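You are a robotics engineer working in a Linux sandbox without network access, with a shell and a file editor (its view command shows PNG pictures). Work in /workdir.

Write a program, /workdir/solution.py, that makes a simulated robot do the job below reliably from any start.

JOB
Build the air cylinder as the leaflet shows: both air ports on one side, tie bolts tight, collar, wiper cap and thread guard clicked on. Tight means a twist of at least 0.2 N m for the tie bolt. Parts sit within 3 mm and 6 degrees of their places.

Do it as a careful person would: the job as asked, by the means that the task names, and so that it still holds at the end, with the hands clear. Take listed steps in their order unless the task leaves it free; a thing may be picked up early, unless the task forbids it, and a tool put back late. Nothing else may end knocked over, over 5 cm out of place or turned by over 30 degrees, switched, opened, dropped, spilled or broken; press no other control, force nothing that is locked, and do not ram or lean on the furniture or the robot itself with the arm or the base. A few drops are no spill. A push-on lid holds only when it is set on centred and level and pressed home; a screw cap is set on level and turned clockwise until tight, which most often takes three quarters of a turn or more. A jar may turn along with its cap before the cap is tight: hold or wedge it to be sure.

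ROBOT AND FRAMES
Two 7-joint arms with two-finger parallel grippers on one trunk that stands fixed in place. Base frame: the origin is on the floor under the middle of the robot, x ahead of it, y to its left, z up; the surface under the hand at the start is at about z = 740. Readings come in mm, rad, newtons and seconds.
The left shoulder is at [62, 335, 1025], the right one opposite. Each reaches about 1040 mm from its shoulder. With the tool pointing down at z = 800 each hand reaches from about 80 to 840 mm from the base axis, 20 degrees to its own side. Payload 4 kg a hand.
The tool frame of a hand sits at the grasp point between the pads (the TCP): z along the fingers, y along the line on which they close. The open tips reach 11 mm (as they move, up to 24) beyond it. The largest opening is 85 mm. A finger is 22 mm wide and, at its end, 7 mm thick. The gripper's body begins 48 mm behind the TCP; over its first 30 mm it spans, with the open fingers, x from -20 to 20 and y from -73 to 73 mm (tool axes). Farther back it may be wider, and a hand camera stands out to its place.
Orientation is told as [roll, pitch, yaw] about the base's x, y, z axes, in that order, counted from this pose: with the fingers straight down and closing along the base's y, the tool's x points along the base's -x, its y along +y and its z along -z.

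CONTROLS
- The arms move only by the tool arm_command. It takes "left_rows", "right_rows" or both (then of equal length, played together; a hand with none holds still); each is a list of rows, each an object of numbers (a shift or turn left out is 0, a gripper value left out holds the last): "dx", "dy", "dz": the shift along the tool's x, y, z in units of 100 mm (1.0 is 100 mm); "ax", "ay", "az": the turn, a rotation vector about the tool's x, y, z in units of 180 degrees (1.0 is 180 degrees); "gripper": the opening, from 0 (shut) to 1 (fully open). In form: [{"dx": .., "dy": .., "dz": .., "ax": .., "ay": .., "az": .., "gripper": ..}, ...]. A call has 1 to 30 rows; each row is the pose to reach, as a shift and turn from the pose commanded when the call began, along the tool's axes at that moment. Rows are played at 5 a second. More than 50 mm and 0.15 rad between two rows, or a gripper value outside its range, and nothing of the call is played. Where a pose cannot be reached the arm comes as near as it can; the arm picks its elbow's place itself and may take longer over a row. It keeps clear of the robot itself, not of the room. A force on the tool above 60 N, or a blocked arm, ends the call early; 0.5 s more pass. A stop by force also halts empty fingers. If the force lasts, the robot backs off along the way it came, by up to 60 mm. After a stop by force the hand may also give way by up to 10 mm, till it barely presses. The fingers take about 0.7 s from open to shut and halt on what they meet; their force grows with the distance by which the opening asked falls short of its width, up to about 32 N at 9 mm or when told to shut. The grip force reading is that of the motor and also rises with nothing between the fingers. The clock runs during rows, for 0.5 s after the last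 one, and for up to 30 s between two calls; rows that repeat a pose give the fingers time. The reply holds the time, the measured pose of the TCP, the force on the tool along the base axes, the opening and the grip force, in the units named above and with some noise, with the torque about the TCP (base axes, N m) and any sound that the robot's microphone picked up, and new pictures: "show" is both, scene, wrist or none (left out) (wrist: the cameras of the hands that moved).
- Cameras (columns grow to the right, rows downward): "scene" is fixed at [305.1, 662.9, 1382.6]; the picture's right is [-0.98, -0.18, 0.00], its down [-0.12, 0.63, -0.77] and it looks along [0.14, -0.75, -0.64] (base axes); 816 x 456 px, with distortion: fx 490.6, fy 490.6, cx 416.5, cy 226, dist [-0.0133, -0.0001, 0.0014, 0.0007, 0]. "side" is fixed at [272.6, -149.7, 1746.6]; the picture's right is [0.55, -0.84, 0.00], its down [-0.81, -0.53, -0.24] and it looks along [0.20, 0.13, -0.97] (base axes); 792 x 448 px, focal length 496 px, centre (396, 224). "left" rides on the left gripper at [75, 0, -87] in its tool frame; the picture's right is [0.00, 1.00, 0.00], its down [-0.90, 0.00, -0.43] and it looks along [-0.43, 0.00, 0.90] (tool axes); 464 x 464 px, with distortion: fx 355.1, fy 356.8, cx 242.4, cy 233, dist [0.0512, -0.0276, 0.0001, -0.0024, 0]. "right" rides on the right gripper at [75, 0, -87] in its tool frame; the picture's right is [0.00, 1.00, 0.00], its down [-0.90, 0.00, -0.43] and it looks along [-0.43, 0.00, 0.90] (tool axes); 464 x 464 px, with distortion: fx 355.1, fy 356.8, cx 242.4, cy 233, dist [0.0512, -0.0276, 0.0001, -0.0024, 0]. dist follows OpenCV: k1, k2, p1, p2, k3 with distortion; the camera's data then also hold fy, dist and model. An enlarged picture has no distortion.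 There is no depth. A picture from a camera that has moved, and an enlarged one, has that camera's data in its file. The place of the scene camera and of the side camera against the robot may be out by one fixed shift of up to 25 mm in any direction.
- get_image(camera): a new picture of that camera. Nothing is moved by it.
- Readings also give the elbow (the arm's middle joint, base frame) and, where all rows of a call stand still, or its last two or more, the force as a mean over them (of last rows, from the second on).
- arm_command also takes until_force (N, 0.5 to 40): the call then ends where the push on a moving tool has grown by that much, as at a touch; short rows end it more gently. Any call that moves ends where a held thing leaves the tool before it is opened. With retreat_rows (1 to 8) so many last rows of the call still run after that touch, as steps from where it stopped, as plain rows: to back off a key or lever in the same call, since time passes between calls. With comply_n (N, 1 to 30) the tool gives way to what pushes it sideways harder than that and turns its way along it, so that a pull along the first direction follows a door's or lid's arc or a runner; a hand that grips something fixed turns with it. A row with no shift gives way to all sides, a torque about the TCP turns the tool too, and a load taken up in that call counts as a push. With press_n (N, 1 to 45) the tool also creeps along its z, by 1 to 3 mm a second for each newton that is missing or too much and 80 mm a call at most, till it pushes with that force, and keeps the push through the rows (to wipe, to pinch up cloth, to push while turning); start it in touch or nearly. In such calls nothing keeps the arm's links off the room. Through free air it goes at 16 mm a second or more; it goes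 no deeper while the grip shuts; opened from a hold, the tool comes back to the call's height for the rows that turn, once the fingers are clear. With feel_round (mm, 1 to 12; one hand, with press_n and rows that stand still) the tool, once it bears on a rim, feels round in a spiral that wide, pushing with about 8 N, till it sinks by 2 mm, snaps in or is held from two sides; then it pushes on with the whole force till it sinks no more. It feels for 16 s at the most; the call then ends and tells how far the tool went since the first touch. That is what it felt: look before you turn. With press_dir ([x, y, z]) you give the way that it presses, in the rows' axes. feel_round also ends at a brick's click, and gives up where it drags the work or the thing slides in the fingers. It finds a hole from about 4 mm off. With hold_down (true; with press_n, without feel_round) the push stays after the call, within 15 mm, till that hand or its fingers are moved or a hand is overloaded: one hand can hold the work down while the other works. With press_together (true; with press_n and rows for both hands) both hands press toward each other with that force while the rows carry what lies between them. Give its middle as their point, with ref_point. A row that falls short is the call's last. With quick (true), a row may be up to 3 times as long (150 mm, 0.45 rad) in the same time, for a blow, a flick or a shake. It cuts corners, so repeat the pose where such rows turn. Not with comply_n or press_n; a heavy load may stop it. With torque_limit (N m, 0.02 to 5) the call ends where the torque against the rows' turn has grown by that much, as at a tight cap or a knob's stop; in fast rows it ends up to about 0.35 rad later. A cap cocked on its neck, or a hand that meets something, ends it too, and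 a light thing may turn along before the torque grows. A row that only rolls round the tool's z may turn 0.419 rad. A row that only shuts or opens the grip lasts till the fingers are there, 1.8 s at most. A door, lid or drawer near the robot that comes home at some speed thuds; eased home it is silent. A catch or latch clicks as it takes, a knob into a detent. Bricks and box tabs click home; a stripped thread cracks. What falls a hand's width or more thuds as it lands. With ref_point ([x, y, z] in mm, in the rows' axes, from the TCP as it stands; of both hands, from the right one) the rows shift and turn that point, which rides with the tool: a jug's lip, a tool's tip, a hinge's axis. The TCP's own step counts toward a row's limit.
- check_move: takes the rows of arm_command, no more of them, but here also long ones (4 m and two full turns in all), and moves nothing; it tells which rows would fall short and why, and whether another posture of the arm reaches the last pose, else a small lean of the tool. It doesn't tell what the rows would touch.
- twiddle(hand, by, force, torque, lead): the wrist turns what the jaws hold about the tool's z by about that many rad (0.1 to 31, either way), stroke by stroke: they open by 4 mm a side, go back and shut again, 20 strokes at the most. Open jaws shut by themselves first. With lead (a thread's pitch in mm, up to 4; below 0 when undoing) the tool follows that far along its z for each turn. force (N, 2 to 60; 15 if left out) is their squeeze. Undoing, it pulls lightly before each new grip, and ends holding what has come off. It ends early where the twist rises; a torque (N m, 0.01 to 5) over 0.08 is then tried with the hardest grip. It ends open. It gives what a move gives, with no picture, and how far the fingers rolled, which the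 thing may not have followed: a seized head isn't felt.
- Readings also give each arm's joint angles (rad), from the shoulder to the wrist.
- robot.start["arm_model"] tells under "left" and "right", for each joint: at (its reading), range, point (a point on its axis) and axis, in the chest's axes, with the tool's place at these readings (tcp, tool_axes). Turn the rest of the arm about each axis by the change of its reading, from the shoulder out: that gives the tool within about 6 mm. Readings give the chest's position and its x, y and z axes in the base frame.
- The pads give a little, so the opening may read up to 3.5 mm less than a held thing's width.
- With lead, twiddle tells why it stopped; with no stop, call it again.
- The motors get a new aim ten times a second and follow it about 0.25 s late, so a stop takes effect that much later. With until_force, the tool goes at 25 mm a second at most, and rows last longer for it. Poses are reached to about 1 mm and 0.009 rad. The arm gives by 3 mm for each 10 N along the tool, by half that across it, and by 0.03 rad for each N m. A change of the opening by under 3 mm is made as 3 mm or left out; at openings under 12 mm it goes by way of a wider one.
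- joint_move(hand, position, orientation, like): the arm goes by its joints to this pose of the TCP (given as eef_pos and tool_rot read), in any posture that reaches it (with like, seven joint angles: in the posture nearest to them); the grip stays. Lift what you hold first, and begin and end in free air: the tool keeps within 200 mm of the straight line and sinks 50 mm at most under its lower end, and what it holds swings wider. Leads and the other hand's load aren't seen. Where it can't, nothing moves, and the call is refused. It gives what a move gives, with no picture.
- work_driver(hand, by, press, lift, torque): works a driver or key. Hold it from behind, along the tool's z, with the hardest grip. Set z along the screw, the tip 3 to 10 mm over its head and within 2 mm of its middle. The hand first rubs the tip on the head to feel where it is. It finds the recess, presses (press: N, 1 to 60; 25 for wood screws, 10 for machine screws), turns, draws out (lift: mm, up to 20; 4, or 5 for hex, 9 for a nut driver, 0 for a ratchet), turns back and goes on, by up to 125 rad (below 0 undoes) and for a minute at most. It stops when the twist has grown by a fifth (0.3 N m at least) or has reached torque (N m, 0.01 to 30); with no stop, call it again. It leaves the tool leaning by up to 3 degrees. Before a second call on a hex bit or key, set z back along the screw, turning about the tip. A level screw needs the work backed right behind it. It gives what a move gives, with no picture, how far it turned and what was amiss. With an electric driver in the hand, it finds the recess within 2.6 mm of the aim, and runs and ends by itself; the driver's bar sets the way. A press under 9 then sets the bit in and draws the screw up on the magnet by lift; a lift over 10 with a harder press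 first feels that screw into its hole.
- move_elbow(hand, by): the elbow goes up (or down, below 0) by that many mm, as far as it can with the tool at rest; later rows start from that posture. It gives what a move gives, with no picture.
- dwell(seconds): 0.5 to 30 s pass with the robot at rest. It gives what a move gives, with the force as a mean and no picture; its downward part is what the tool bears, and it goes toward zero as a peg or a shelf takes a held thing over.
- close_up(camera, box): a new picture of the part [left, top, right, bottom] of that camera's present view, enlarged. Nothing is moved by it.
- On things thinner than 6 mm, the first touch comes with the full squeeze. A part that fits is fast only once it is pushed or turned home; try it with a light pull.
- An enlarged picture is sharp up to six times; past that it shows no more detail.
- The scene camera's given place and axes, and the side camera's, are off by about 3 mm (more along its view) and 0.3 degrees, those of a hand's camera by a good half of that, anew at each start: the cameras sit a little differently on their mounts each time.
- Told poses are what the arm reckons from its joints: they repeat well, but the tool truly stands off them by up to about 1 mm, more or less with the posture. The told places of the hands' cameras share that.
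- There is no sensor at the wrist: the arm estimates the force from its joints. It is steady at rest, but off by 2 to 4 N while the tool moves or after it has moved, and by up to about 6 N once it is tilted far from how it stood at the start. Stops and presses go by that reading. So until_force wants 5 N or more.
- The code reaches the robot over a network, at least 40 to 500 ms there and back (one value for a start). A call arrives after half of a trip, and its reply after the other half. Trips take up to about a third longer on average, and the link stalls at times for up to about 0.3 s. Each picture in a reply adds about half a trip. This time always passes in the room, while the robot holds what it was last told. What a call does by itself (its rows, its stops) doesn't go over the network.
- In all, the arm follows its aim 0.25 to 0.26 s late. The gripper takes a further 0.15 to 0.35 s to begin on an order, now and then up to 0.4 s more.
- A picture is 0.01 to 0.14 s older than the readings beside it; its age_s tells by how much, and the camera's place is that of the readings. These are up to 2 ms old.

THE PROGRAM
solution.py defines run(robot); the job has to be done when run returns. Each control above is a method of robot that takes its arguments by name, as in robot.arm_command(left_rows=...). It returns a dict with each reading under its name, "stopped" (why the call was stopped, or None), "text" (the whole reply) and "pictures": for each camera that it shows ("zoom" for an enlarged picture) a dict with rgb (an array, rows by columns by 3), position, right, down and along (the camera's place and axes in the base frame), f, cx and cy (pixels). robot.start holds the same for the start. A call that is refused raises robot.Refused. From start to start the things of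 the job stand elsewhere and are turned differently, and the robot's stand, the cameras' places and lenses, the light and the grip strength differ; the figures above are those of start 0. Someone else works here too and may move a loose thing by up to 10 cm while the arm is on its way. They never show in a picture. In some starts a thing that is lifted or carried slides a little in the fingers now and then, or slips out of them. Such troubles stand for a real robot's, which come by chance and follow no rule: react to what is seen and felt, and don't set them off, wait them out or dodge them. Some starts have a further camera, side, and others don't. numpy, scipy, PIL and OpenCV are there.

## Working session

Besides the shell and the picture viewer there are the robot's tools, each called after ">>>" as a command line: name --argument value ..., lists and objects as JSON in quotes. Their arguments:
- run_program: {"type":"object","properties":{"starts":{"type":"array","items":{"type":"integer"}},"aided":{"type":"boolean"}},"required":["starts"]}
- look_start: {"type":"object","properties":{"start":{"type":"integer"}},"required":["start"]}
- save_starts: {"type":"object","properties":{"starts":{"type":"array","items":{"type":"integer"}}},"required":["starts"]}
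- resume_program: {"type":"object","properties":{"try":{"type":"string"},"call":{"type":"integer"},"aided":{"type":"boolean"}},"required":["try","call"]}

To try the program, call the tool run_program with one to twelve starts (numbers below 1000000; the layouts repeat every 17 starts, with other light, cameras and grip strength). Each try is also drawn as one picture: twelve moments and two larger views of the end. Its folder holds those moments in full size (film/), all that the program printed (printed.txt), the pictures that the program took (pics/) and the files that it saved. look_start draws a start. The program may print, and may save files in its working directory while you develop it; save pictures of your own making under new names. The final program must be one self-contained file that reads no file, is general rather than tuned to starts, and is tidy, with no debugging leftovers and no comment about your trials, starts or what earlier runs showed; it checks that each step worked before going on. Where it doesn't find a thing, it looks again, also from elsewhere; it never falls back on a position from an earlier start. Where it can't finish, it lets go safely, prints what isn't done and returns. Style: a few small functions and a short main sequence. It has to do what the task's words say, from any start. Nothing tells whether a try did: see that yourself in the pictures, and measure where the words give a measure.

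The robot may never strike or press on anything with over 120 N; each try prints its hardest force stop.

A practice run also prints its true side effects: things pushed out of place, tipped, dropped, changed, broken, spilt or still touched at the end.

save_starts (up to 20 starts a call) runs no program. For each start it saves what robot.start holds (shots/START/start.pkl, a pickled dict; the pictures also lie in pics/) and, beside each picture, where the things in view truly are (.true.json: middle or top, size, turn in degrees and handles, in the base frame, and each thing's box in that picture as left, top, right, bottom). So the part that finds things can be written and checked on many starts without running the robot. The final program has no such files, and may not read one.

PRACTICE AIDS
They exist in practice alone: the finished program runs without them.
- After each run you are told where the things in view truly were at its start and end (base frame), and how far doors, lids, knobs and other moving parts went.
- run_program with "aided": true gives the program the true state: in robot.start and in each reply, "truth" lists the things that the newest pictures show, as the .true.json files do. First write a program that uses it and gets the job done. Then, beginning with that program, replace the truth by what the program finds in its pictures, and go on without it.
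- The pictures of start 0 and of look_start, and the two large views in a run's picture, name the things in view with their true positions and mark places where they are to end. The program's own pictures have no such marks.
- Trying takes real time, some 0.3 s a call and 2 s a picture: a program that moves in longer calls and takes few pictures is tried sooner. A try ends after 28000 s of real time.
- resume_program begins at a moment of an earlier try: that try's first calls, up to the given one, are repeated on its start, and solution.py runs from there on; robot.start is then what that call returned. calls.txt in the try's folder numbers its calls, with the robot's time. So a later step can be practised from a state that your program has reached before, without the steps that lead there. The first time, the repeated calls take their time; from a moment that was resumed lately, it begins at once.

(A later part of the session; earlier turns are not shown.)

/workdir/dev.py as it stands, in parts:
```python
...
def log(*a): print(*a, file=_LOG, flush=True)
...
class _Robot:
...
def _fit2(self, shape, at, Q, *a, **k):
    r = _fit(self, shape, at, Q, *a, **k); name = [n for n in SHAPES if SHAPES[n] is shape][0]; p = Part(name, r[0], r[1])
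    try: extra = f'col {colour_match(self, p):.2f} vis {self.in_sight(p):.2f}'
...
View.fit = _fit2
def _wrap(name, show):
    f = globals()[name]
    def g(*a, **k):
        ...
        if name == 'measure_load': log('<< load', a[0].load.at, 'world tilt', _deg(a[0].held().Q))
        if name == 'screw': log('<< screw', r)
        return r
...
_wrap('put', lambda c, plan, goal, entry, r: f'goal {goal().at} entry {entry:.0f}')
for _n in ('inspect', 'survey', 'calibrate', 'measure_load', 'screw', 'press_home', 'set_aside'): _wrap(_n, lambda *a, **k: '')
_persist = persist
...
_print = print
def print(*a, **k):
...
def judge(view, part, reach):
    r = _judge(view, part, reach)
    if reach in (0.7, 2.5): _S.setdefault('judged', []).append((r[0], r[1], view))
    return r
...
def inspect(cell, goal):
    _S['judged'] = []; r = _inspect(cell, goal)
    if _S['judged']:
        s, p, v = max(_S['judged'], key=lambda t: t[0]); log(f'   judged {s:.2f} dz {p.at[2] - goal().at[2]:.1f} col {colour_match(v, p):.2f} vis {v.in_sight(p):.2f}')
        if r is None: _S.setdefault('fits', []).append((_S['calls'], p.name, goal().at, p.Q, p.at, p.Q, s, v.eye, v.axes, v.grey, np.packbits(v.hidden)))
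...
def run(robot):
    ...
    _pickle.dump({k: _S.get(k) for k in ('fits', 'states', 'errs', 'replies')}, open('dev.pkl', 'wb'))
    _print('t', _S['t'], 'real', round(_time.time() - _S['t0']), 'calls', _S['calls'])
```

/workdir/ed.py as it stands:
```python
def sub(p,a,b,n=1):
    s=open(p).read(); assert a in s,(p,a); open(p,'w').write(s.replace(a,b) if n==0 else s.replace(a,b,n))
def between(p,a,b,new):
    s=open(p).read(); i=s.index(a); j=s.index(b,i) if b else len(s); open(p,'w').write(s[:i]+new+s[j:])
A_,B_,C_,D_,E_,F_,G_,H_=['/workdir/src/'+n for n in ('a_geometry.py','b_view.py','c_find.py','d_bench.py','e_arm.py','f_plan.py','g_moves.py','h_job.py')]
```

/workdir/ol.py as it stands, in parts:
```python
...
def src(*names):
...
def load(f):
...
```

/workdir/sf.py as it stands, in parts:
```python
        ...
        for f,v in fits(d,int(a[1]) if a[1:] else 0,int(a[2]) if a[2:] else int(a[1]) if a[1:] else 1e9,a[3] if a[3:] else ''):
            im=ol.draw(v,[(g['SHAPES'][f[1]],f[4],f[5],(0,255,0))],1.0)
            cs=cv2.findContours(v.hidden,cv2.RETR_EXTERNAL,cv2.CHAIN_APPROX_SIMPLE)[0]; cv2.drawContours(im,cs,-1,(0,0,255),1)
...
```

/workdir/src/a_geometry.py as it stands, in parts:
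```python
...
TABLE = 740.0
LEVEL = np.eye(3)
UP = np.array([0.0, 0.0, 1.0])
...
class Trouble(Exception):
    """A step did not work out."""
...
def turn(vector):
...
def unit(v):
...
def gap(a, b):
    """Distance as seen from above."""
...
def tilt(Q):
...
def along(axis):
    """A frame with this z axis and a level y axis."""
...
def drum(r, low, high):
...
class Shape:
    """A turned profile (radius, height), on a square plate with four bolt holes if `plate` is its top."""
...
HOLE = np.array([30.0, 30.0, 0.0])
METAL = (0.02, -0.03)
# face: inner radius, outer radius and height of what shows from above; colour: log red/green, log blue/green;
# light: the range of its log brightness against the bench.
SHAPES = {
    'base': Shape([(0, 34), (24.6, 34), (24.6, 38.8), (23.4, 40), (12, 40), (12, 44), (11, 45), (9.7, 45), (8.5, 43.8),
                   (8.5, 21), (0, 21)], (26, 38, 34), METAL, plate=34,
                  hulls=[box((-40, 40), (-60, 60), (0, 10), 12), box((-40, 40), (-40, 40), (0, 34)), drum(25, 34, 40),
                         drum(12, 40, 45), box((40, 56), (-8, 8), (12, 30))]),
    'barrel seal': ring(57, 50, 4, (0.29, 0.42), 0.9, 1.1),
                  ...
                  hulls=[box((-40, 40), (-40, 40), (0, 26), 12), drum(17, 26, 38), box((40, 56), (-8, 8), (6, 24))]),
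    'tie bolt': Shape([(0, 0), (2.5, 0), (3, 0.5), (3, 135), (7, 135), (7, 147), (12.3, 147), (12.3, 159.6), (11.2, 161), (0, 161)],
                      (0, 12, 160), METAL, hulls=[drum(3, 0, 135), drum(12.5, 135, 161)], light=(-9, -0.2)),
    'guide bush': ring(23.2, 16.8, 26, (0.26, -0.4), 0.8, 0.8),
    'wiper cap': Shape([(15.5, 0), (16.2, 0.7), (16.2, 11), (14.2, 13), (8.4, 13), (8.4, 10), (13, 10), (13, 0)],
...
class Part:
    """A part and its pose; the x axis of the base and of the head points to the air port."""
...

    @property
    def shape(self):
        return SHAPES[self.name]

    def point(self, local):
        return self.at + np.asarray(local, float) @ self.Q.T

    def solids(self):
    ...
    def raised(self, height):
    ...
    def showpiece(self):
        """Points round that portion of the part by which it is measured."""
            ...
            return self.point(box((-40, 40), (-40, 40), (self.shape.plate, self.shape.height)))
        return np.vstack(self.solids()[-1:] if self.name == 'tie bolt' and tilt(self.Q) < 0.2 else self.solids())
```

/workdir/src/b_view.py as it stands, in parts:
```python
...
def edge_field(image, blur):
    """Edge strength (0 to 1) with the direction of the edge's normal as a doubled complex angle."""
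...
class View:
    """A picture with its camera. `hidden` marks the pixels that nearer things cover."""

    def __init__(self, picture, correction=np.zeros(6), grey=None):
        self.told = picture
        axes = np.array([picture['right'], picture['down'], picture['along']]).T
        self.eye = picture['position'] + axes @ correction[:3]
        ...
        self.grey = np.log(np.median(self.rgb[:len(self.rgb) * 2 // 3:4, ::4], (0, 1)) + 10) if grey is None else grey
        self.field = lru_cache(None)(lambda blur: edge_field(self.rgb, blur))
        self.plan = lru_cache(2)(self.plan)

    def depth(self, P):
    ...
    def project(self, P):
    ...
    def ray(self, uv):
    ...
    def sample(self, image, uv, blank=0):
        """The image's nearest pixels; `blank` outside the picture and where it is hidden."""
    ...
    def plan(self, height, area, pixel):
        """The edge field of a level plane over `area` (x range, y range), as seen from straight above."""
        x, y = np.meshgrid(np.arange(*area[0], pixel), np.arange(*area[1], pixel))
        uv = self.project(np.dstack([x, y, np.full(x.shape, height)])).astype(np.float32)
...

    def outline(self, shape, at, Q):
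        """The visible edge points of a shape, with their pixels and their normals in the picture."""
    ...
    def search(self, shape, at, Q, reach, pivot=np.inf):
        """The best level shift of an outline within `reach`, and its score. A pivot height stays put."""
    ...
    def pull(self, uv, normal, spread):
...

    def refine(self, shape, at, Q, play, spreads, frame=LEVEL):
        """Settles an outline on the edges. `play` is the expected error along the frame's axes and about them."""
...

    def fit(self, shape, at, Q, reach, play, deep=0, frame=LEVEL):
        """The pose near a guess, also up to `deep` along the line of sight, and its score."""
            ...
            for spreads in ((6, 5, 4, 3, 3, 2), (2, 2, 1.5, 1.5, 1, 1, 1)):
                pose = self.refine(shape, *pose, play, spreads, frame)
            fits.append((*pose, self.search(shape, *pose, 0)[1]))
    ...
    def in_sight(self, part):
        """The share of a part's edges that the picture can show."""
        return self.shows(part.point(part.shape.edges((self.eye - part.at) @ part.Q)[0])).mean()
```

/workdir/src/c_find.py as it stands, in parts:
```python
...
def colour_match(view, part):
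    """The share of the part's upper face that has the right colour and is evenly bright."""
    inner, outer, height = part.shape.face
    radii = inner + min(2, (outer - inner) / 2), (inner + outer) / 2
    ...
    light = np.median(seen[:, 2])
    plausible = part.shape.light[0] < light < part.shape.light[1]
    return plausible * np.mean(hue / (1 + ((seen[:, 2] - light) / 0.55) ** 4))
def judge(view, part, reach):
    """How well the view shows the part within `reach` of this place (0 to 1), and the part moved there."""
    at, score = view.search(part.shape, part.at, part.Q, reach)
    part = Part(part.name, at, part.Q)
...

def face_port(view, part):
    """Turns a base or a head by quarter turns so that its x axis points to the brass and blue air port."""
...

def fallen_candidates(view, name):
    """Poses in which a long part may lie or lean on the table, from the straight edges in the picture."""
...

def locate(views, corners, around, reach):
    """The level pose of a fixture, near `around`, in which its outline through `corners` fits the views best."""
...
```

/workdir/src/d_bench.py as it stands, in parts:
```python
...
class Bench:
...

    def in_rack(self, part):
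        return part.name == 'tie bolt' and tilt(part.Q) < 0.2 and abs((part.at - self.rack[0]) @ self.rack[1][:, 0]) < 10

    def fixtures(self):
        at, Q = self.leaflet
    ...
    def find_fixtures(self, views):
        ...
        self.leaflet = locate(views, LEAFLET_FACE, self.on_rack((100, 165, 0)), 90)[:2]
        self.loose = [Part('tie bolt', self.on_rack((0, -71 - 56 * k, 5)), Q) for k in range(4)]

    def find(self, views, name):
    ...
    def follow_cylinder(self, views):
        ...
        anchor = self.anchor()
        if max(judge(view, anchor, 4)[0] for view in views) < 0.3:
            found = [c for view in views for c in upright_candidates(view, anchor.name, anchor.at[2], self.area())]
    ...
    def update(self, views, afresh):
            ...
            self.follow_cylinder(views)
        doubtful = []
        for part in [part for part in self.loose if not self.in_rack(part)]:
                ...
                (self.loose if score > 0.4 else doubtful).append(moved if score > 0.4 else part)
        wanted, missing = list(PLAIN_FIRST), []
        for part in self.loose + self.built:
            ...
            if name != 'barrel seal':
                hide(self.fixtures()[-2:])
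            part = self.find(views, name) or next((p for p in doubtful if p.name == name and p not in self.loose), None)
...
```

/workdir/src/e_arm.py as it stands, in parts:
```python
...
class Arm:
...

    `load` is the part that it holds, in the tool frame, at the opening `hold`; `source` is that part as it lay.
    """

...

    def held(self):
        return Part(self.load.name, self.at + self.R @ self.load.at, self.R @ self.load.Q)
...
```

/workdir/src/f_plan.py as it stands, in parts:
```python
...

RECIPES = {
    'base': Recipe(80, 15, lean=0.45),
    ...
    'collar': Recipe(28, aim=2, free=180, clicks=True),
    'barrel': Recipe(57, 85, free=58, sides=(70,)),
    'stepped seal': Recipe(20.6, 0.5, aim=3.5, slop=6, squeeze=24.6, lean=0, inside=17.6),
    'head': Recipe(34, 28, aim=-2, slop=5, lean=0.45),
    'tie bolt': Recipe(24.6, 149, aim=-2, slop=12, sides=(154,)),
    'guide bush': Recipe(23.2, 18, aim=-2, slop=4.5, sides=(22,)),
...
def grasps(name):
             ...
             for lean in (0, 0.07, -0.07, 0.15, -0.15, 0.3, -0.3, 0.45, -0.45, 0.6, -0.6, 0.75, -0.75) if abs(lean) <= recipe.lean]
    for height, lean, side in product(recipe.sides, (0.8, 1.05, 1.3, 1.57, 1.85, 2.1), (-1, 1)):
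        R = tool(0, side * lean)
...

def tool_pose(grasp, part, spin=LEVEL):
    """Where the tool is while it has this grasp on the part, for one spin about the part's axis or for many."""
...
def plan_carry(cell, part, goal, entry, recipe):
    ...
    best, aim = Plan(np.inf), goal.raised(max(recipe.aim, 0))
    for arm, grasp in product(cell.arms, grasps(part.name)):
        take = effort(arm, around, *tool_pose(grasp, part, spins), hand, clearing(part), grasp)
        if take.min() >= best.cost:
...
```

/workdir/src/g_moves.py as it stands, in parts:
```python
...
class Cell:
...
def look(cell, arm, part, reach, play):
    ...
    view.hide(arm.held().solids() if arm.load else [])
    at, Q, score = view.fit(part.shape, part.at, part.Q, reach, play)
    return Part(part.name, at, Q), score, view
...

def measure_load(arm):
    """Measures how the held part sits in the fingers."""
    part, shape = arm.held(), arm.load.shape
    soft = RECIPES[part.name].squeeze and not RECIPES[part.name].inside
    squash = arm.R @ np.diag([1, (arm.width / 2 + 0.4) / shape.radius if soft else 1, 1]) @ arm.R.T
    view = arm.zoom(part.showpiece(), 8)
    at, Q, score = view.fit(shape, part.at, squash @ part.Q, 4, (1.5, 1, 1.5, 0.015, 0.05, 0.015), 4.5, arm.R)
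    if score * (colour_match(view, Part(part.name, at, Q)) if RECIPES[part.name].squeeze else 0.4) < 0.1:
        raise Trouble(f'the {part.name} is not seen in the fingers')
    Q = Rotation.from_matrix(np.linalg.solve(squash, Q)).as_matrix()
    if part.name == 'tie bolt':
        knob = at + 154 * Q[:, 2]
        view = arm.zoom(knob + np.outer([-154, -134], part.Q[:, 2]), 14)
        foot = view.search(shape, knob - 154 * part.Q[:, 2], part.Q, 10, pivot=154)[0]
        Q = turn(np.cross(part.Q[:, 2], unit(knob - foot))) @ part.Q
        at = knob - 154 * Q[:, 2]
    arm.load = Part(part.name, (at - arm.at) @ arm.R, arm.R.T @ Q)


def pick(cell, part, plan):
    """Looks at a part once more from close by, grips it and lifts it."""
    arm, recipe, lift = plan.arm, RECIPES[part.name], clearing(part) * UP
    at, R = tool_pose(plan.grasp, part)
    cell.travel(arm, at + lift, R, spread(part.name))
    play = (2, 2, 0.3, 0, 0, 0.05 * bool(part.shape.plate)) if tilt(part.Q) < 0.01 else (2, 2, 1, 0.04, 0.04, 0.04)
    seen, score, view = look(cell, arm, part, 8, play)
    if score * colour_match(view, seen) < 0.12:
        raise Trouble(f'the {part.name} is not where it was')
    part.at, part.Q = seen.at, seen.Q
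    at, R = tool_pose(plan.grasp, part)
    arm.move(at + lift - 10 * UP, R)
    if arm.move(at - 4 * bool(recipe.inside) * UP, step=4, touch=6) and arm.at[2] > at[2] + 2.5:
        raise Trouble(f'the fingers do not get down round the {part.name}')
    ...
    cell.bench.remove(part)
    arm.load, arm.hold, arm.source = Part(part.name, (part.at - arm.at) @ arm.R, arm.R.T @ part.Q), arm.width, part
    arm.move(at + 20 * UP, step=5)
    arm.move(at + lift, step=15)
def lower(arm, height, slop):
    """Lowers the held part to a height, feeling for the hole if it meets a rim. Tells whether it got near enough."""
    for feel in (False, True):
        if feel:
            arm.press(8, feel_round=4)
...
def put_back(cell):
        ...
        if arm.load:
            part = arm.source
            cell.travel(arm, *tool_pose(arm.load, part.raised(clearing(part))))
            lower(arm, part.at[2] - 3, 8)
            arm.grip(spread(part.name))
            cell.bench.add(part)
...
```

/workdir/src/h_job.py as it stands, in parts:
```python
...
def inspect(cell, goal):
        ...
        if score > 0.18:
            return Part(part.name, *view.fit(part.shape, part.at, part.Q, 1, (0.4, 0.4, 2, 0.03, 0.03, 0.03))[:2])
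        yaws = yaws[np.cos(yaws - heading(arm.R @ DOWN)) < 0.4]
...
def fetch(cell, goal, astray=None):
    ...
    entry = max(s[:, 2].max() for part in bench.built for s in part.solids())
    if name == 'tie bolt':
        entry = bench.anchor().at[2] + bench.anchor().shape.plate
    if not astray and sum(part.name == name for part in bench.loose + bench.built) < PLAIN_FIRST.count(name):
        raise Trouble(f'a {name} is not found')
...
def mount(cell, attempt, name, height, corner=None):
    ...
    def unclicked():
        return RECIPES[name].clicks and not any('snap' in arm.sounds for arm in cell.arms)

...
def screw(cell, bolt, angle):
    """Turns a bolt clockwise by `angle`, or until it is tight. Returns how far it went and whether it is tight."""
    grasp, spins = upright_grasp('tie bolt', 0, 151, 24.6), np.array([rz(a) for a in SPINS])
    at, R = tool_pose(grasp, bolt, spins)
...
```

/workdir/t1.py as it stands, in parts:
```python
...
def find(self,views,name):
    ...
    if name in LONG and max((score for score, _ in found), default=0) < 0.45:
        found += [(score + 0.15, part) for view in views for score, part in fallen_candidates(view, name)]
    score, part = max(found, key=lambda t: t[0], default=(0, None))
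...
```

```bash
cd /workdir; cp -r src src_bak1; cat > /tmp/e.py <<'E'
from ed import *
# ---- shapes
sub(A_,"""METAL = (0.02, -0.03)
""","""METAL = (0.02, -0.03)
KNOB = Shape([(0, 133), (7.2, 133), (7.2, 147), (12.65, 147), (12.65, 159.1), (11.45, 160.2), (0, 160.2)], (0, 11.4, 160), METAL,
             hulls=[drum(12.7, 133, 160.2)], light=(-9, 0.3))
""")
between(A_,"    'tie bolt': Shape(","    'guide bush'","""    'tie bolt': Shape([(0, 0), (2.5, 0), (3, 0.5), (3, 16), (3, 133), *KNOB.profile[1:]], KNOB.face, METAL,
                      hulls=[drum(3, 0, 133), *KNOB.hulls], light=(-9, -0.1)),
""")
sub(A_,"""    def point(self, local):""","""    @property
    def gauge(self):
        \"\"\"The shape by which it is measured; of a standing bolt little shows but the knob.\"\"\"
        return KNOB if self.name == 'tie bolt' and tilt(self.Q) < 0.2 else self.shape

    def point(self, local):""")
sub(A_,"""        return np.vstack(self.solids()[-1:] if self.name == 'tie bolt' and tilt(self.Q) < 0.2 else self.solids())""",
"""        return self.point(np.vstack(self.gauge.hulls))""")
# ---- views
sub(B_,'''    """A picture with its camera. `hidden` marks the pixels that nearer things cover."""
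''','''    """A picture with its camera.

    `hidden` marks the pixels that nearer things cover; `layers` are the pictures whose edges count.
    """
''')
sub(B_,"""        self.field = lru_cache(None)(lambda blur: edge_field(self.rgb, blur))
        self.plan = lru_cache(2)(self.plan)
""","""        self.layers, self.fields, self.plans = [self.rgb], {}, {}

    def field(self, blur):
        if blur not in self.fields:
            self.fields[blur] = np.mean([edge_field(layer, blur) for layer in self.layers], 0)
        return self.fields[blur]
""")
between(B_,"        x, y = np.meshgrid(np.arange(*area[0], pixel)","    def outline","""        if height not in self.plans:
            x, y = np.meshgrid(np.arange(*area[0], pixel), np.arange(*area[1], pixel))
            uv = self.project(np.dstack([x, y, np.full(x.shape, height)])).astype(np.float32)
            self.plans = {height: (x, y, uv, edge_field(cv2.remap(self.rgb, uv[..., 0], uv[..., 1], cv2.INTER_LINEAR), 0.8))}
        return self.plans[height]

""")
between(B_,"    def refine(self","    def fit(","")
sub(B_,"pose = self.refine(shape, *pose, play, spreads, frame)","pose = refine([self], shape, *pose, play, spreads, frame)")
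sub(B_,"""part.point(part.shape.edges((self.eye - part.at) @ part.Q)[0])).mean()
""","""part.point(part.gauge.edges((self.eye - part.at) @ part.Q)[0])).mean()


def refine(views, shape, at, Q, play, spreads, frame=LEVEL):
    \"\"\"Settles an outline on the edges of the views. `play` is the expected error along the frame's axes and about them.\"\"\"
    outlines = [(view, *view.outline(shape, at, Q)) for view in views]
    outlines = [(view, P, normal) for view, P, _, normal in outlines if len(P) >= 20]
    if not outlines:
        return at, Q
    x, stiffness, middle = np.zeros(6), (np.array(play) + 1e-6) ** -2.0, outlines[0][1].mean(0)
    for spread in spreads:
        A, b = np.diag(stiffness), -x * stiffness
        for view, P, normal in outlines:
            arms = (P - middle) @ turn(frame @ x[3:]).T
            P = middle + frame @ x[:3] + arms
            uv = view.project(P)
            offset, weight = view.pull(uv, normal, spread)
            ways = [*frame.T, *(np.cross(axis, arms) for axis in frame.T)]
            J = np.array([((view.project(P + way / 1000) - uv) * normal).sum(1) * 1000 for way in ways])
            A, b = A + J * weight / 4 @ J.T, b + J * weight / 4 @ offset * 1.5
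        x += np.linalg.solve(A, b)
    return middle + frame @ x[:3] + turn(frame @ x[3:]) @ (at - middle), turn(frame @ x[3:]) @ Q
""")
# ---- finding
sub(C_,"inner, outer, height = part.shape.face","inner, outer, height = part.gauge.face")
sub(C_,"part.shape.light[0] < light < part.shape.light[1]","part.gauge.light[0] < light < part.gauge.light[1]")
sub(C_,"view.search(part.shape, part.at, part.Q, reach)","view.search(part.gauge, part.at, part.Q, reach)")
between(C_,"def fallen_candidates","def locate(",'''def walls(shape):
    """The straight stretches of a profile, as radius, lower end and upper end."""
    return [(r, z, z2) for (r, z), (r2, z2) in zip(shape.profile, shape.profile[1:]) if r == r2 and z2 > z + 2]


def long_evidence(view, shape, at, axis):
    """For many places and axes of a long part: how well the edges show its flanks and its rims."""
    flanks = np.array([(side * r, z) for r, a, b in walls(shape) for z in np.arange(a + 2, b, 5) for side in (-1, 1)])
    rims = np.array([(side * r, z) for r, a, b in walls(shape) for z in (a, b) for side in (-1, 1)])
    across = unit(np.cross(axis, at - view.eye))
    course = (unit(view.project(at + shape.height * axis) - view.project(at)) @ [1, -1j]) ** 2
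    edges = [view.sample(view.field(1.0), view.project(at[:, None] + P[:, :1] * way[:, None] + P[:, 1:] * axis[:, None])).sum(1)
             for P, way in ((flanks, across), (rims, np.cross(axis, across)))]
    return ((edges[1] - edges[0]) * course).real


def fallen_guesses(view, shape):
    """For each straight edge in the picture: the places and axes in which a long part on the table fits it best."""
    shaft, low, high = max(walls(shape), key=lambda wall: wall[2] - wall[1])
    segments, guesses = cv2.createLineSegmentDetector().detect(view.rgb.mean(2).astype(np.uint8))[0], []
    for ends in [] if segments is None else segments.reshape(-1, 2, 2).astype(float):
        first, last = view.ray(ends)
        sight, across = unit(first + last), unit(np.cross(first, last))
        length = np.linalg.norm(last - first) * (view.eye[2] - TABLE) / max(-sight[2], 0.1)
        if not 0.3 * (high - low) < length < 1.6 * shape.height or view.sample(view.hidden, ends.mean(0), 1):
            continue
        angle = np.radians(np.arange(0, 360, 3))[:, None]
        axes = np.cos(angle) * sight + np.sin(angle) * unit(last - first)
        axes = axes[(axes[:, 2] > -0.4) & (abs(axes @ sight) < 0.9)]
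        lift = (np.outer(gap(axes, 0), shape.profile[:, 0]) - np.outer(axes[:, 2], shape.profile[:, 1])).max(1)
        k, station, offset = np.array(list(product(range(len(axes)), np.arange(low, high, 3), np.linspace(-shaft, shaft, 5)))).T
        axis, lift = axes[k.astype(int)], lift[k.astype(int)]
        at = view.eye + offset[:, None] * across - station[:, None] * axis
        at += sight * ((TABLE + lift - at[:, 2]) / sight[2])[:, None]
        scores = long_evidence(view, shape, at, axis)
        best = np.argsort(-scores)[:500]
        guesses.append((scores.max(), at[best], axis[best]))
    return sorted(guesses, key=lambda t: -t[0])[:8]


def fallen_candidates(views, name):
    """Poses in which a long part may lie or lean on the table, with their scores over all views that show them."""
    shape, guesses, found = SHAPES[name], [], []
    for _, at, axis in [guess for view in views for guess in fallen_guesses(view, shape)]:
        scores = sum(long_evidence(view, shape, at, axis) for view in views)
        guesses.append((scores.max(), at[scores.argmax()], along(axis[scores.argmax()])))
    for _, at, Q in sorted(guesses, key=lambda t: -t[0])[:12]:
        part = Part(name, *refine(views, shape, at, Q, (3, 3, 2, 0.05, 0.05, 0.05), (3, 2, 2, 1.5, 1.5, 1, 1)))
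        shares = np.array([view.in_sight(part) for view in views])
        found.append((sum(judge(view, part, 2)[0] for view in views) / (np.sqrt(shares).sum() + 0.3), part))
    return found


''')
# ---- bench
sub(D_,"""        self.loose = [Part('tie bolt', self.on_rack((0, -71 - 56 * k, 5)), Q) for k in range(4)]
""","")
sub(D_,"""    def in_rack(self, part):
        return part.name == 'tie bolt' and tilt(part.Q) < 0.2 and abs((part.at - self.rack[0]) @ self.rack[1][:, 0]) < 10

""","""    def racked(self, views):
        \"\"\"The bolts that stand in the rack.\"\"\"
        slots = [Part('tie bolt', self.on_rack((0, -71 - 56 * k, 5.5)), self.rack[1]) for k in range(4)]
        return [bolt for score, bolt in (best_sight(views, slot, 5) for slot in slots) if score > 0.25]

""")
sub(C_,"def face_port(",'''def best_sight(views, part, reach):
    return max((judge(view, part, reach) for view in views), key=lambda t: t[0])


def face_port(''')
sub(D_,"""            found += [(score + 0.15, part) for view in views for score, part in fallen_candidates(view, name)]""",
"""            found += [(score + 0.15, part) for score, part in fallen_candidates(views, name)]""")
sub(D_,"if max(judge(view, anchor, 4)[0] for view in views) < 0.3:","if best_sight(views, anchor, 4)[0] < 0.3:")
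between(D_,"        doubtful = []","        wanted, missing","""        known, doubtful, self.loose = self.loose, [], self.racked(views)
        for part in [part for part in known if part.gauge is not KNOB and not afresh]:
            score, moved = best_sight(views, part, 4)
            (self.loose if score > 0.4 else doubtful).append(moved if score > 0.4 else part)
""")
sub(D_,"hide(self.fixtures()[-2:])","hide(self.fixtures()[-2:] + self.surroundings()[:1])")
# ---- plan
sub(F_,"'tie bolt': Recipe(24.6, 149, aim=-2, slop=12, sides=(154,))","'tie bolt': Recipe(24.8, 141, aim=-2, slop=8, sides=(153,))")
sub(F_,"(0.8, 1.05, 1.3, 1.57, 1.85, 2.1)","(0.58, 0.8, 1.05, 1.3, 1.57, 1.85, 2.1)")
sub(F_,"def tool_pose(",'''def shows_tip(grasp):
    """Whether the camera sees the far end of a bolt that is held like this, past its knob."""
    end, knob = (unit(grasp.point([0, 0, height]) - CAMERA) for height in (0, 153))
    return end @ OPTICS[2] > 0.87 and end @ knob < np.cos(0.2)


def tool_pose(''')
sub(F_,"""    for arm, grasp in product(cell.arms, grasps(part.name)):
""","""    for arm, grasp in product(cell.arms, [grasp for grasp in grasps(part.name) if goal.gauge is not KNOB or shows_tip(grasp)]):
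""")
# ---- moves
sub(G_,"view.fit(part.shape, part.at, part.Q, reach, play)","view.fit(part.gauge, part.at, part.Q, reach, play)")
between(G_,"def measure_load","def pick(",'''def measure_load(arm):
    """Measures how the held part sits in the fingers."""
    part = arm.held()
    soft = RECIPES[part.name].squeeze and not RECIPES[part.name].inside
    squash = arm.R @ np.diag([1, (arm.width / 2 + 0.4) / part.shape.radius if soft else 1, 1]) @ arm.R.T
    view = arm.zoom(part.showpiece(), 10)
    at, Q, score = view.fit(part.gauge, part.at, squash @ part.Q, 5, (1.5, 1, 1.5, 0.015, 0.05, 0.015), 4.5, arm.R)
    if score * (colour_match(view, Part(part.name, at, Q)) if RECIPES[part.name].squeeze else 0.4) < 0.1:
        raise Trouble(f'the {part.name} is not seen in the fingers')
    Q = Rotation.from_matrix(np.linalg.solve(squash, Q)).as_matrix()
    if part.gauge is KNOB:
        at, Q = measure_tip(arm, at + 153 * (Q - part.Q)[:, 2])
    arm.load = Part(part.name, (at - arm.at) @ arm.R, arm.R.T @ Q)


def measure_tip(arm, at):
    """The pose of a held bolt, from its knob and from its tip as that shows against three different backgrounds."""
    bolt, home, views = Part('tie bolt', at, arm.held().Q), arm.aim[0], []
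    for shift in (25, -25, 0):
        arm.move(home + shift * unit(arm.R[:, 0] * [1, 1, 0]))
        arm.load.at = arm.load.at if views else (at - home) @ arm.aim[1]
        views.append(arm.zoom(arm.held().point([(0, 0, 0), (0, 0, 20)]), 14))
    bolt, views[-1].layers = arm.held(), [view.rgb for view in views]
    end, score = views[-1].search(bolt.shape, bolt.at, bolt.Q, 9, pivot=153)
    if score < 0.2:
        raise Trouble('the tip of the bolt is not seen')
    knob = bolt.point([0, 0, 153])
    Q = turn(np.cross(bolt.Q[:, 2], unit(knob - end))) @ bolt.Q
    return knob - 153 * Q[:, 2], Q


''')
E
python3 /tmp/e.py && python3 - <<'E'
import sys; sys.path.insert(0,'/workdir')
import ol; g=ol.src(); globals().update(g)
for gr in grasps('tie bolt'):
    end, knob = (unit(gr.point([0, 0, h]) - CAMERA) for h in (0, 153))
    print(np.round(np.arctan2(-gr.Q[0,2],-gr.Q[2,2]),2), gr.point([0,0,153]).round(1), round(end@OPTICS[2],3), round(np.arccos(end@knob),2), shows_tip(gr))
E
```

```text
-0.0 [ 0.   0.  12.5] 0.988 0.36 True
0.07 [-0.   0.  13.2] 0.981 0.39 True
-0.07 [ 0.   0.  13.2] 0.993 0.32 True
0.15 [-0.1  0.  14. ] 0.971 0.44 True
-0.15 [ 0.1  0.  14. ] 0.997 0.27 True
0.3 [-0.1  0.  15.4] 0.947 0.51 True
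-0.3 [ 0.1  0.  15.4] 1.0 0.18 False
0.45 [-0.2  0.  16.6] 0.917 0.59 True
-0.45 [ 0.2  0.  16.6] 0.996 0.1 False
0.6 [ 0.5  0.  17.1] 0.879 0.67 True
-0.6 [-0.5  0.  17.1] 0.986 0.02 False
-0.58 [ 0.   0.  17.5] 0.988 0.02 False
0.58 [ 0.   0.  17.5] 0.885 0.66 True
-0.8 [ 0.   0.  17.5] 0.963 0.1 False
0.8 [ 0.   0.  17.5] 0.82 0.79 False
-1.05 [ 0.   0.  17.5] 0.917 0.23 True
1.05 [ 0.   0.  17.5] 0.728 0.93 False
-1.3 [ 0.   0.  17.5] 0.855 0.37 False
1.3 [ 0.   0.  17.5] 0.616 1.08 False
-1.57 [ 0.   0.  17.5] 0.768 0.52 False
1.57 [ 0.   0.  17.5] 0.466 1.26 False
-1.85 [ 0.   0.  17.5] 0.659 0.67 False
1.85 [ 0.   0.  17.5] 0.264 1.48 False
-2.1 [ 0.   0.  17.5] 0.545 0.82 False
2.1 [ 0.   0.  17.5] -0.0 1.75 False
```

```bash
cd /workdir; cat > /tmp/e.py <<'E'
from ed import *
between(G_,"def measure_load","def pick(",'''def measure_load(arm):
    """Measures how the held part sits in the fingers."""
    part = arm.held()
    soft = RECIPES[part.name].squeeze and not RECIPES[part.name].inside
    squash = arm.R @ np.diag([1, (arm.width / 2 + 0.4) / part.shape.radius if soft else 1, 1]) @ arm.R.T
    play = (1.5, 1, 1.5, 0, 0, 0) if part.gauge is KNOB else (1.5, 1, 1.5, 0.015, 0.05, 0.015)
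    view = arm.zoom(part.showpiece(), 10)
    at, Q, score = view.fit(part.gauge, part.at, squash @ part.Q, 5, play, 4.5, arm.R)
    if score * (colour_match(view, Part(part.name, at, Q)) if RECIPES[part.name].squeeze else 0.4) < 0.1:
        raise Trouble(f'the {part.name} is not seen in the fingers')
    arm.carry(Part(part.name, at, Rotation.from_matrix(np.linalg.solve(squash, Q)).as_matrix()))
    if part.gauge is KNOB:
        measure_tip(arm)


def measure_tip(arm):
    """Measures where a held bolt points to. Its tip is seen against three backgrounds, so that their edges don't mislead."""
    home, layers = arm.aim[0], []
    for shift in (25, -25, 0):
        arm.move(home + shift * unit(arm.R[:, 0] * [1, 1, 0]))
        bolt = arm.held()
        view = arm.zoom(bolt.point([(0, 0, 0), (0, 0, 20)]), 20)
        layers.append(view.rgb)
    view.layers, knob = layers, bolt.point([0, 0, GRIP_ON_KNOB])
    for reach in (15, 2):
        end, score = view.search(bolt.shape, bolt.at, bolt.Q, reach, pivot=GRIP_ON_KNOB)
        bolt.Q = turn(np.cross(bolt.Q[:, 2], unit(knob - end))) @ bolt.Q
        bolt.at = knob - GRIP_ON_KNOB * bolt.Q[:, 2]
    if score < 0.2:
        raise Trouble('the tip of the bolt is not seen')
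    arm.carry(bolt)


''')
sub(F_,"sides=(153,))","sides=(GRIP_ON_KNOB,))")
sub(F_,"for height in (0, 153))","for height in (0, GRIP_ON_KNOB))")
sub(F_,"RECIPES = {","GRIP_ON_KNOB = 153\nRECIPES = {")
sub(E_,"    def held(self):",'''    def carry(self, part):
        """Takes note of where the held part is."""
        self.load = Part(part.name, (part.at - self.at) @ self.R, self.R.T @ part.Q)

    def held(self):''')
sub(E_,"""    `load` is the part that it holds, in the tool frame, at the opening `hold`; `source` is that part as it lay.""",
"""    `load` is the part that it holds, in the tool frame, at the opening `hold`;
    `source` is that part as it lay, with the pose in which it was gripped.""")
sub(G_,"""    arm.load, arm.hold, arm.source = Part(part.name, (part.at - arm.at) @ arm.R, arm.R.T @ part.Q), arm.width, part
""","""    arm.carry(part)
    arm.hold, arm.source = arm.width, (part, arm.at, arm.R)
""")
sub(G_,"""            part = arm.source
            cell.travel(arm, *tool_pose(arm.load, part.raised(clearing(part))))
            lower(arm, part.at[2] - 3, 8)
""","""            part, at, R = arm.source
            cell.travel(arm, at + clearing(part) * UP, R)
            lower(arm, part.at[2] - 3, 8)
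""")
sub(G_,"""    for feel in (False, True):
""","""    for feel in (False,) if arm.load.name == 'tie bolt' else (False, True):
""")
sub(H_,"""    if name == 'tie bolt':
        entry = bench.anchor().at[2] + bench.anchor().shape.plate
""","")
sub(H_,"*view.fit(part.shape, part.at, part.Q, 1,","*view.fit(part.gauge, part.at, part.Q, 1,")
sub(H_,"return RECIPES[name].clicks and not any(","return RECIPES[name].clicks and attempt < 3 and not any(")
sub(H_,"upright_grasp('tie bolt', 0, 151, 24.6)","upright_grasp('tie bolt', 0, 151, 24.8)")
sub('dev.py',"name = [n for n in SHAPES if SHAPES[n] is shape][0]","name = ([n for n in SHAPES if SHAPES[n] is shape] + ['tie bolt'])[0]")
sub('dev.py',"        if name == 'screw': log","        if name == 'measure_tip': log('<< tip', a[0].held().at, _S.get('last_search'))\n        if name == 'screw': log")
sub('dev.py',"'screw', 'press_home'","'measure_tip', 'screw', 'press_home'")
sub('dev.py',"def _wrap(","""_search = View.search
def _search2(self, shape, at, Q, reach, pivot=np.inf):
    r = _search(self, shape, at, Q, reach, pivot)
    if pivot < 1000:
        log(f'    tip search {reach} moved {r[0] - at} score {r[1]:.2f}')
        if reach < 5: _S.setdefault('fits', []).append((_S['calls'], 'tip', at, Q, r[0], Q, r[1], self.eye, self.axes, self.grey, np.packbits(self.hidden)))
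    return r
View.search = _search2
def _wrap(""")
sub('dev.py',"    if _S['judged']:\n","    judged, _S['judged'] = _S['judged'], None\n    if judged:\n")
sub('dev.py',"max(_S['judged'], key","max(judged, key")
sub('dev.py',"if reach in (0.7, 2.5): _S.setdefault('judged', []).append","if reach in (0.7, 2.5) and _S.get('judged') is not None: _S['judged'].append")
sub('dev.py',"    _print('t', _S['t']","    import resource; _print('MB', resource.getrusage(resource.RUSAGE_SELF).ru_maxrss // 1024, 't', _S['t']")
sub('sf.py',"(g['SHAPES'][f[1]],f[4],f[5],(0,255,0))","(g['SHAPES']['tie bolt'] if f[1]=='tip' else g['Part'](f[1],f[4],f[5]).gauge,f[4],f[5],(0,255,0))")
E
python3 /tmp/e.py; cat t11.py t4.py
```

```text
from t1 import *
def one(a):
    s,fs=a; t0=time.time(); B=Bench(); miss=B.update([View(p).hide(fingers(p)) for p in map(load,fs)],False); bad=[]
    for n,c,a,t in true_parts(s):
        if n not in SHAPES: continue
        d=min([(gap(q.point([8 if q.shape.plate else 0,0,q.shape.height/2]),c),k) for k,q in enumerate(B.loose+B.built) if q.name==n],default=(999,0))
        if d[0]>6: bad.append((n,round(d[0])))
    return s,round(time.time()-t0),miss,bad
if __name__=='__main__':
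    from multiprocessing import Pool
    L=[x for x in all_surveys() if x[0]>=int((sys.argv+[0])[1])]
    ex=sorted([f for f in glob.glob('runs/033_start34/pics/*.png') if '/000_' not in f])[:18]
    L+=[(34,ex[k:k+6]) for k in (0,6,12)]
    for r in Pool(2).imap(one,L): print(*r,flush=True)
# offline planner test
from ol import *
G=src(); globals().update(G)
import pickle,sys
class FR:
    class Refused(Exception): pass
    start=pickle.load(open('shots/0/start.pkl','rb'))
B=pickle.load(open('benches.pkl','rb'))
def mk(s):
    c=Cell(FR()); b=c.bench; b.rack,b.leaflet=B[s][:2]; b.loose=[Part(*t) for t in B[s][2]]; b.built=[Part(*t) for t in B[s][3]]
    for a in c.arms: a.at=a.rest*1.
    return c
def lean(plan,part): 
    R=tool_pose(plan.grasp,part)[1]; return np.arccos(-R[2,2])
def one(s):
    c=mk(s); b=c.bench; out=[]; t0=time.time()
    base=b.base
    out.append(f'L{s%17} base {base.at[:2].round()} rem {remoteness(c,base.at):.0f}')
    if remoteness(c,base.at)>80:
        p,g=plan_aside(c,base); out.append(f'MOVE {g.at[:2].round()} {p.cost:.1f}'); b.built[0]=g
    line=[]
    for name,h,*corner in [*STACK,*[('tie bolt',30,k) for k in CROSSWISE],*TOP]:
        goal=seat(b,name,h,*corner); entry=max(x[:,2].max() for p in b.built for x in p.solids()) if name!='tie bolt' else 897
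        plan,part=min(((plan_carry(c,p,goal,entry,RECIPES[name]),p) for p in b.loose if p.name==name),key=lambda t:t[0].cost)
        line.append(f'{name.split()[-1][:3]}:'+(f'{plan.arm.hand[0]}{plan.cost:.1f}'+(f'/{lean(plan,part):.2f}' if lean(plan,part)>0.01 else '') if plan.arm else 'NONE'+str(part.at[:2].round())))
        if plan.cost>8:
            d,g=plan_aside(c,part)
            if d.cost<plan.cost-6: b.loose.remove(part); b.loose.append(g); line[-1]+=f'[aside {d.cost:.1f}/{lean(d,part):.2f} {g.at[:2].round()}'; part=g; plan=plan_carry(c,g,goal,entry,RECIPES[name]); line[-1]+=f' then {plan.cost:.1f}]'
        b.loose.remove(part)
        k=plan_look(c,c.arms,goal.point([0,0,goal.shape.face[2]]),SPINS,(0.3,.15,.45,0),(200,240,280,330))[0]
        if k>3: line[-1]+=f'(look {k:.1f})'
        b.built.append(goal)
    return ' '.join(out+[' '.join(line)+f' t{time.time()-t0:.0f}'])
if __name__=='__main__':
    from multiprocessing import Pool
    for r in Pool(os.cpu_count()).imap(one,sorted(B,key=lambda s:s%17)): print(r,flush=True)
```

```bash
cd /workdir; sed -i "s/ if name!='tie bolt' else 897//" t4.py; sed -i "s/'barrel': Recipe(57, 85,/'barrel': Recipe(57, 79,/" src/f_plan.py; time python3 t4.py | cut -c1-420; cat t1.py | head -30
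```

```text
L0 base [447. 127.] rem 0 sea:l0.8 rin:l1.0/0.15 rod:r1.7/0.15 sea:r3.8/0.75 rin:r4.4/0.75 rin:l3.0/0.75 sea:r3.9/0.75 dis:l1.6 col:l1.1 bar:l0.7 sea:l4.5 hea:r2.1/0.07 bol:l1.3/0.07 bol:l2.0/0.15 bol:r2.2/0.45 bol:l3.1/0.58 bus:r3.2 cap:r6.4/0.30 gua:r2.5/0.15 t6
L1 base [450.  60.] rem 0 sea:l0.8 rin:l0.9/0.07 rod:r1.3/0.07 sea:r3.4/0.75 rin:r3.9/0.75 rin:l3.0/0.75 sea:r3.0/0.75 dis:l1.5 col:r2.0/0.30 bar:l0.8 sea:l4.5 hea:r1.1/0.07 bol:r0.8/0.07 bol:r1.4/0.15 bol:r1.6 bol:l1.6/0.07 bus:r2.7 cap:l3.8/0.15 gua:r1.6/0.07 t7
L2 base [539.  83.] rem 13 sea:r1.2 rin:l1.0 rod:r2.4/0.58 sea:l3.0/0.75 rin:r3.0/0.75 rin:l3.9/0.75 sea:r3.1/0.75 dis:r1.0 col:r1.6/0.07 bar:l0.7 sea:l4.9 hea:r1.0 bol:r1.6/0.15 bol:l2.6/0.45 bol:r2.2/0.45 bol:r3.2/0.30 bus:r3.9 cap:r2.5 gua:r1.7 t7
L3 base [517.  12.] rem 0 sea:r1.3 rin:l0.5 rod:r0.7 sea:r3.0/0.75 rin:r3.0/0.75 rin:r3.9/0.75 sea:r3.0/0.75 dis:r1.6/0.15 col:r1.7/0.15 bar:l0.7 sea:l4.5 hea:r2.0/0.30 bol:r1.4/0.07 bol:r2.0/0.15 bol:r2.3/0.45 bol:r1.9/0.15 bus:r2.5 cap:r2.9 gua:r1.9/0.07 t7
L4 base [520.  95.] rem 7 sea:l0.8 rin:l0.8/0.07 rod:r1.1/0.15 sea:r3.3/0.75 rin:r3.1/0.75 rin:l3.0/0.75 sea:r3.4/0.75 dis:r1.7 col:r1.5/0.07 bar:l0.7 sea:l4.7 hea:r1.7/0.30 bol:r1.0/0.15 bol:l1.6/0.07 bol:l1.8/0.15 bol:l3.0/0.58 bus:r3.1 cap:r2.8 gua:r1.4 t5
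L5 base [604.  71.] rem 56 sea:r2.0 rin:l0.8 rod:r1.3/0.07 sea:l3.0/0.75 rin:l4.9/0.60 rin:l3.0/0.75 sea:r3.2/0.75 dis:r1.3/0.07 col:r1.6/0.15 bar:l1.9/0.30 sea:l4.5 hea:r2.4/0.45 bol:r2.4/0.58 bol:r3.1/0.60 bol:r3.9/0.58 bol:r2.7/0.45 bus:l3.0 cap:r4.0/0.15 gua:r1.9/0.15 t6
L6 base [ 622. -230.] rem 174 MOVE [436. 122.] 2.7 sea:r3.0 rin:l1.0 rod:r3.1/0.12 sea:l3.4/0.75 rin:r6.5/0.75 rin:l3.1/0.60 sea:r3.7/0.75 dis:l1.7/0.15 col:l1.3/0.07 bar:l1.3 sea:l4.7 hea:l0.8 bol:r1.8/0.15 bol:l2.8/0.58 bol:r3.5/0.07 bol:r3.6/0.15 bus:l3.1/0.07 cap:l2.5 gua:r2.9/0.30 t6
L7 base [623. -31.] rem 131 MOVE [434. -38.] 0.5 sea:r1.2 rin:r0.6 rod:r0.7/0.07 sea:l3.0/0.75 rin:l3.0/0.75 rin:l3.0/0.75 sea:l4.8/0.75 dis:l0.9 col:r1.1 bar:l1.5/0.07 sea:l4.5 hea:r0.8 bol:r1.3 bol:r1.3 bol:r1.5 bol:r1.6/0.07 bus:r2.5 cap:l4.1/0.15 gua:r1.5 t6
L8 base [411. -32.] rem 0 sea:r1.3 rin:r1.4/0.30 rod:r0.5 sea:l3.4/0.75 rin:r4.7/0.75 rin:l3.1/0.75 sea:r5.1/0.60 dis:r2.6/0.07 col:r2.0/0.30 bar:r0.7 sea:l5.1 hea:r1.3/0.15 bol:r0.6 bol:r0.7/0.07 bol:r1.1 bol:r1.0 bus:r2.6 cap:r3.1/0.07 gua:r1.5/0.07 t6
L10 base [710.  31.] rem 439 MOVE [434. 135.] 2.0 sea:r2.4 rin:l0.5 rod:l1.7/0.30 sea:l3.3/0.60 rin:r3.8/0.75 rin:l3.6/0.60 sea:l3.9/0.75 dis:r2.1 col:l1.3/0.07 bar:l0.9 sea:l2.5 hea:r3.2/0.30 bol:l3.3/0.60 bol:r2.4/0.15 bol:r4.5/0.15 bol:r2.2/0.45 bus:l2.5 cap:l2.5 gua:r2.3 t6
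L12 base [ 499. -123.] rem 10 sea:r1.4 rin:r0.7/0.07 rod:r2.4/0.45 sea:r3.0/0.75 rin:r3.3/0.60 rin:l3.0/0.75 sea:r3.4/0.75 dis:r10.6/0.07 col:r1.1 bar:l1.5/0.15 sea:l4.5 hea:r0.8 bol:r1.3 bol:r1.3 bol:r1.6/0.07 bol:r1.6/0.07 bus:r2.8/0.07 cap:l2.5 gua:r1.4 t6
L13 base [536.  19.] rem 0 sea:r1.2 rin:r0.5 rod:r2.0/0.30 sea:l3.0/0.75 rin:r3.0/0.75 rin:l3.4/0.75 sea:l3.3/0.75 dis:r2.2 col:r1.3 bar:l0.7 sea:l4.5 hea:r0.8 bol:r1.5/0.15 bol:r2.5/0.15 bol:r2.3/0.30 bol:r1.7/0.15 bus:l2.5 cap:l3.7/0.07 gua:r1.7 t7
L15 base [558.  30.] rem 0 sea:r1.5 rin:l0.7/0.07 rod:r1.0/0.15 sea:r3.4/0.75 rin:r3.9/0.75 rin:l3.4/0.75 sea:l7.9/0.75 dis:l1.7/0.15 col:l1.1 bar:l0.8 sea:l5.0 hea:r0.8 bol:r1.5/0.15 bol:l3.5/0.60 bol:r3.0/0.45 bol:r2.8/0.15 bus:l2.5 cap:r13.6/0.60[aside 6.3/0.60 [436. -34.] then 2.5] gua:r1.1 t7
L16 base [554. -17.] rem 0 sea:r0.9 rin:l1.2/0.07 rod:NONE[ 724. -405.][aside 2.4/0.29 [ 385. -196.] then 5.0] sea:r3.0/0.75 rin:r3.0/0.75 rin:l3.0/0.75 sea:l3.1/0.75 dis:r1.5/0.15 col:r2.1/0.07 bar:l1.5/0.07 sea:l4.7 hea:r0.8 bol:r1.9/0.30 bol:r2.1/0.15 bol:r1.8/0.15 bol:r1.9/0.15 bus:l2.5 cap:r2.6 gua:r2.0/0.15 t8
from ol import *
G=src('a','b','c','d'); globals().update(G)
import pickle,sys
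def fingers(p,w=85):
    A=np.array([p['right'],p['down'],p['along']]).T; R=A@np.array([[0,1,0],[-.9024,0,-.431],[-.431,0,.9024]]); pos=p['position']-R@[75,0,-87]
    t=np.sqrt(57.15**2-(w/2-5.5)**2)-32.25
    B=[box((-21,21),(-75,75),(-103,-48))]
    for s in(-1,1): B+=[box((-12,12),(s*w/2,s*(w/2+13)),(t-40,t+1)),box((-19,19),(s*w/2,s*(w/2+32)),(-60,t-30))]
    return [pos+b@R.T for b in B]
LOG=[]
def find(self,views,name):
    floors = (TABLE + RAILS, TABLE) if name == 'barrel seal' else (TABLE,)
    found = [c for view in views for floor in floors for c in upright_candidates(view, name, floor, self.area())]
    if name in LONG and max((score for score, _ in found), default=0) < 0.45:
        found += [(score + 0.15, part) for view in views for score, part in fallen_candidates(view, name)]
    score, part = max(found, key=lambda t: t[0], default=(0, None))
    nxt=max([s for s,q in found if gap(q.at,part.at)>25],default=0); LOG.append(f'{name.split()[-1][:3]}{score*100:.0f}/{nxt*100:.0f}')
    return part if score > 0.4 else None
#Bench.find=find
if __name__=='__main__':
  out={}
  for s,pics in surveys():
    t0=time.time(); B=Bench(); LOG.clear(); miss=B.update([View(p).hide(fingers(p)) for p in pics],False); bad=[]
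    for n,c,a,t in true_parts(s):
        d=min([(gap(q.point([8 if q.shape.plate else 0,0,q.shape.height/2]),c),k) for k,q in enumerate(B.loose+B.built) if q.name==n],default=(999,0))
        if d[0]>6: bad.append((n,round(d[0])))
    print(s,round(time.time()-t0),' '.join(LOG),miss,bad,flush=True)
    out[s]=(B.rack,B.leaflet,[(q.name,q.at,q.Q) for q in B.loose],[(q.name,q.at,q.Q) for q in B.built])
  pickle.dump(out,open('benches.pkl','wb'))
real	0m47.762s
user	1m27.261s
sys	0m3.792s
```

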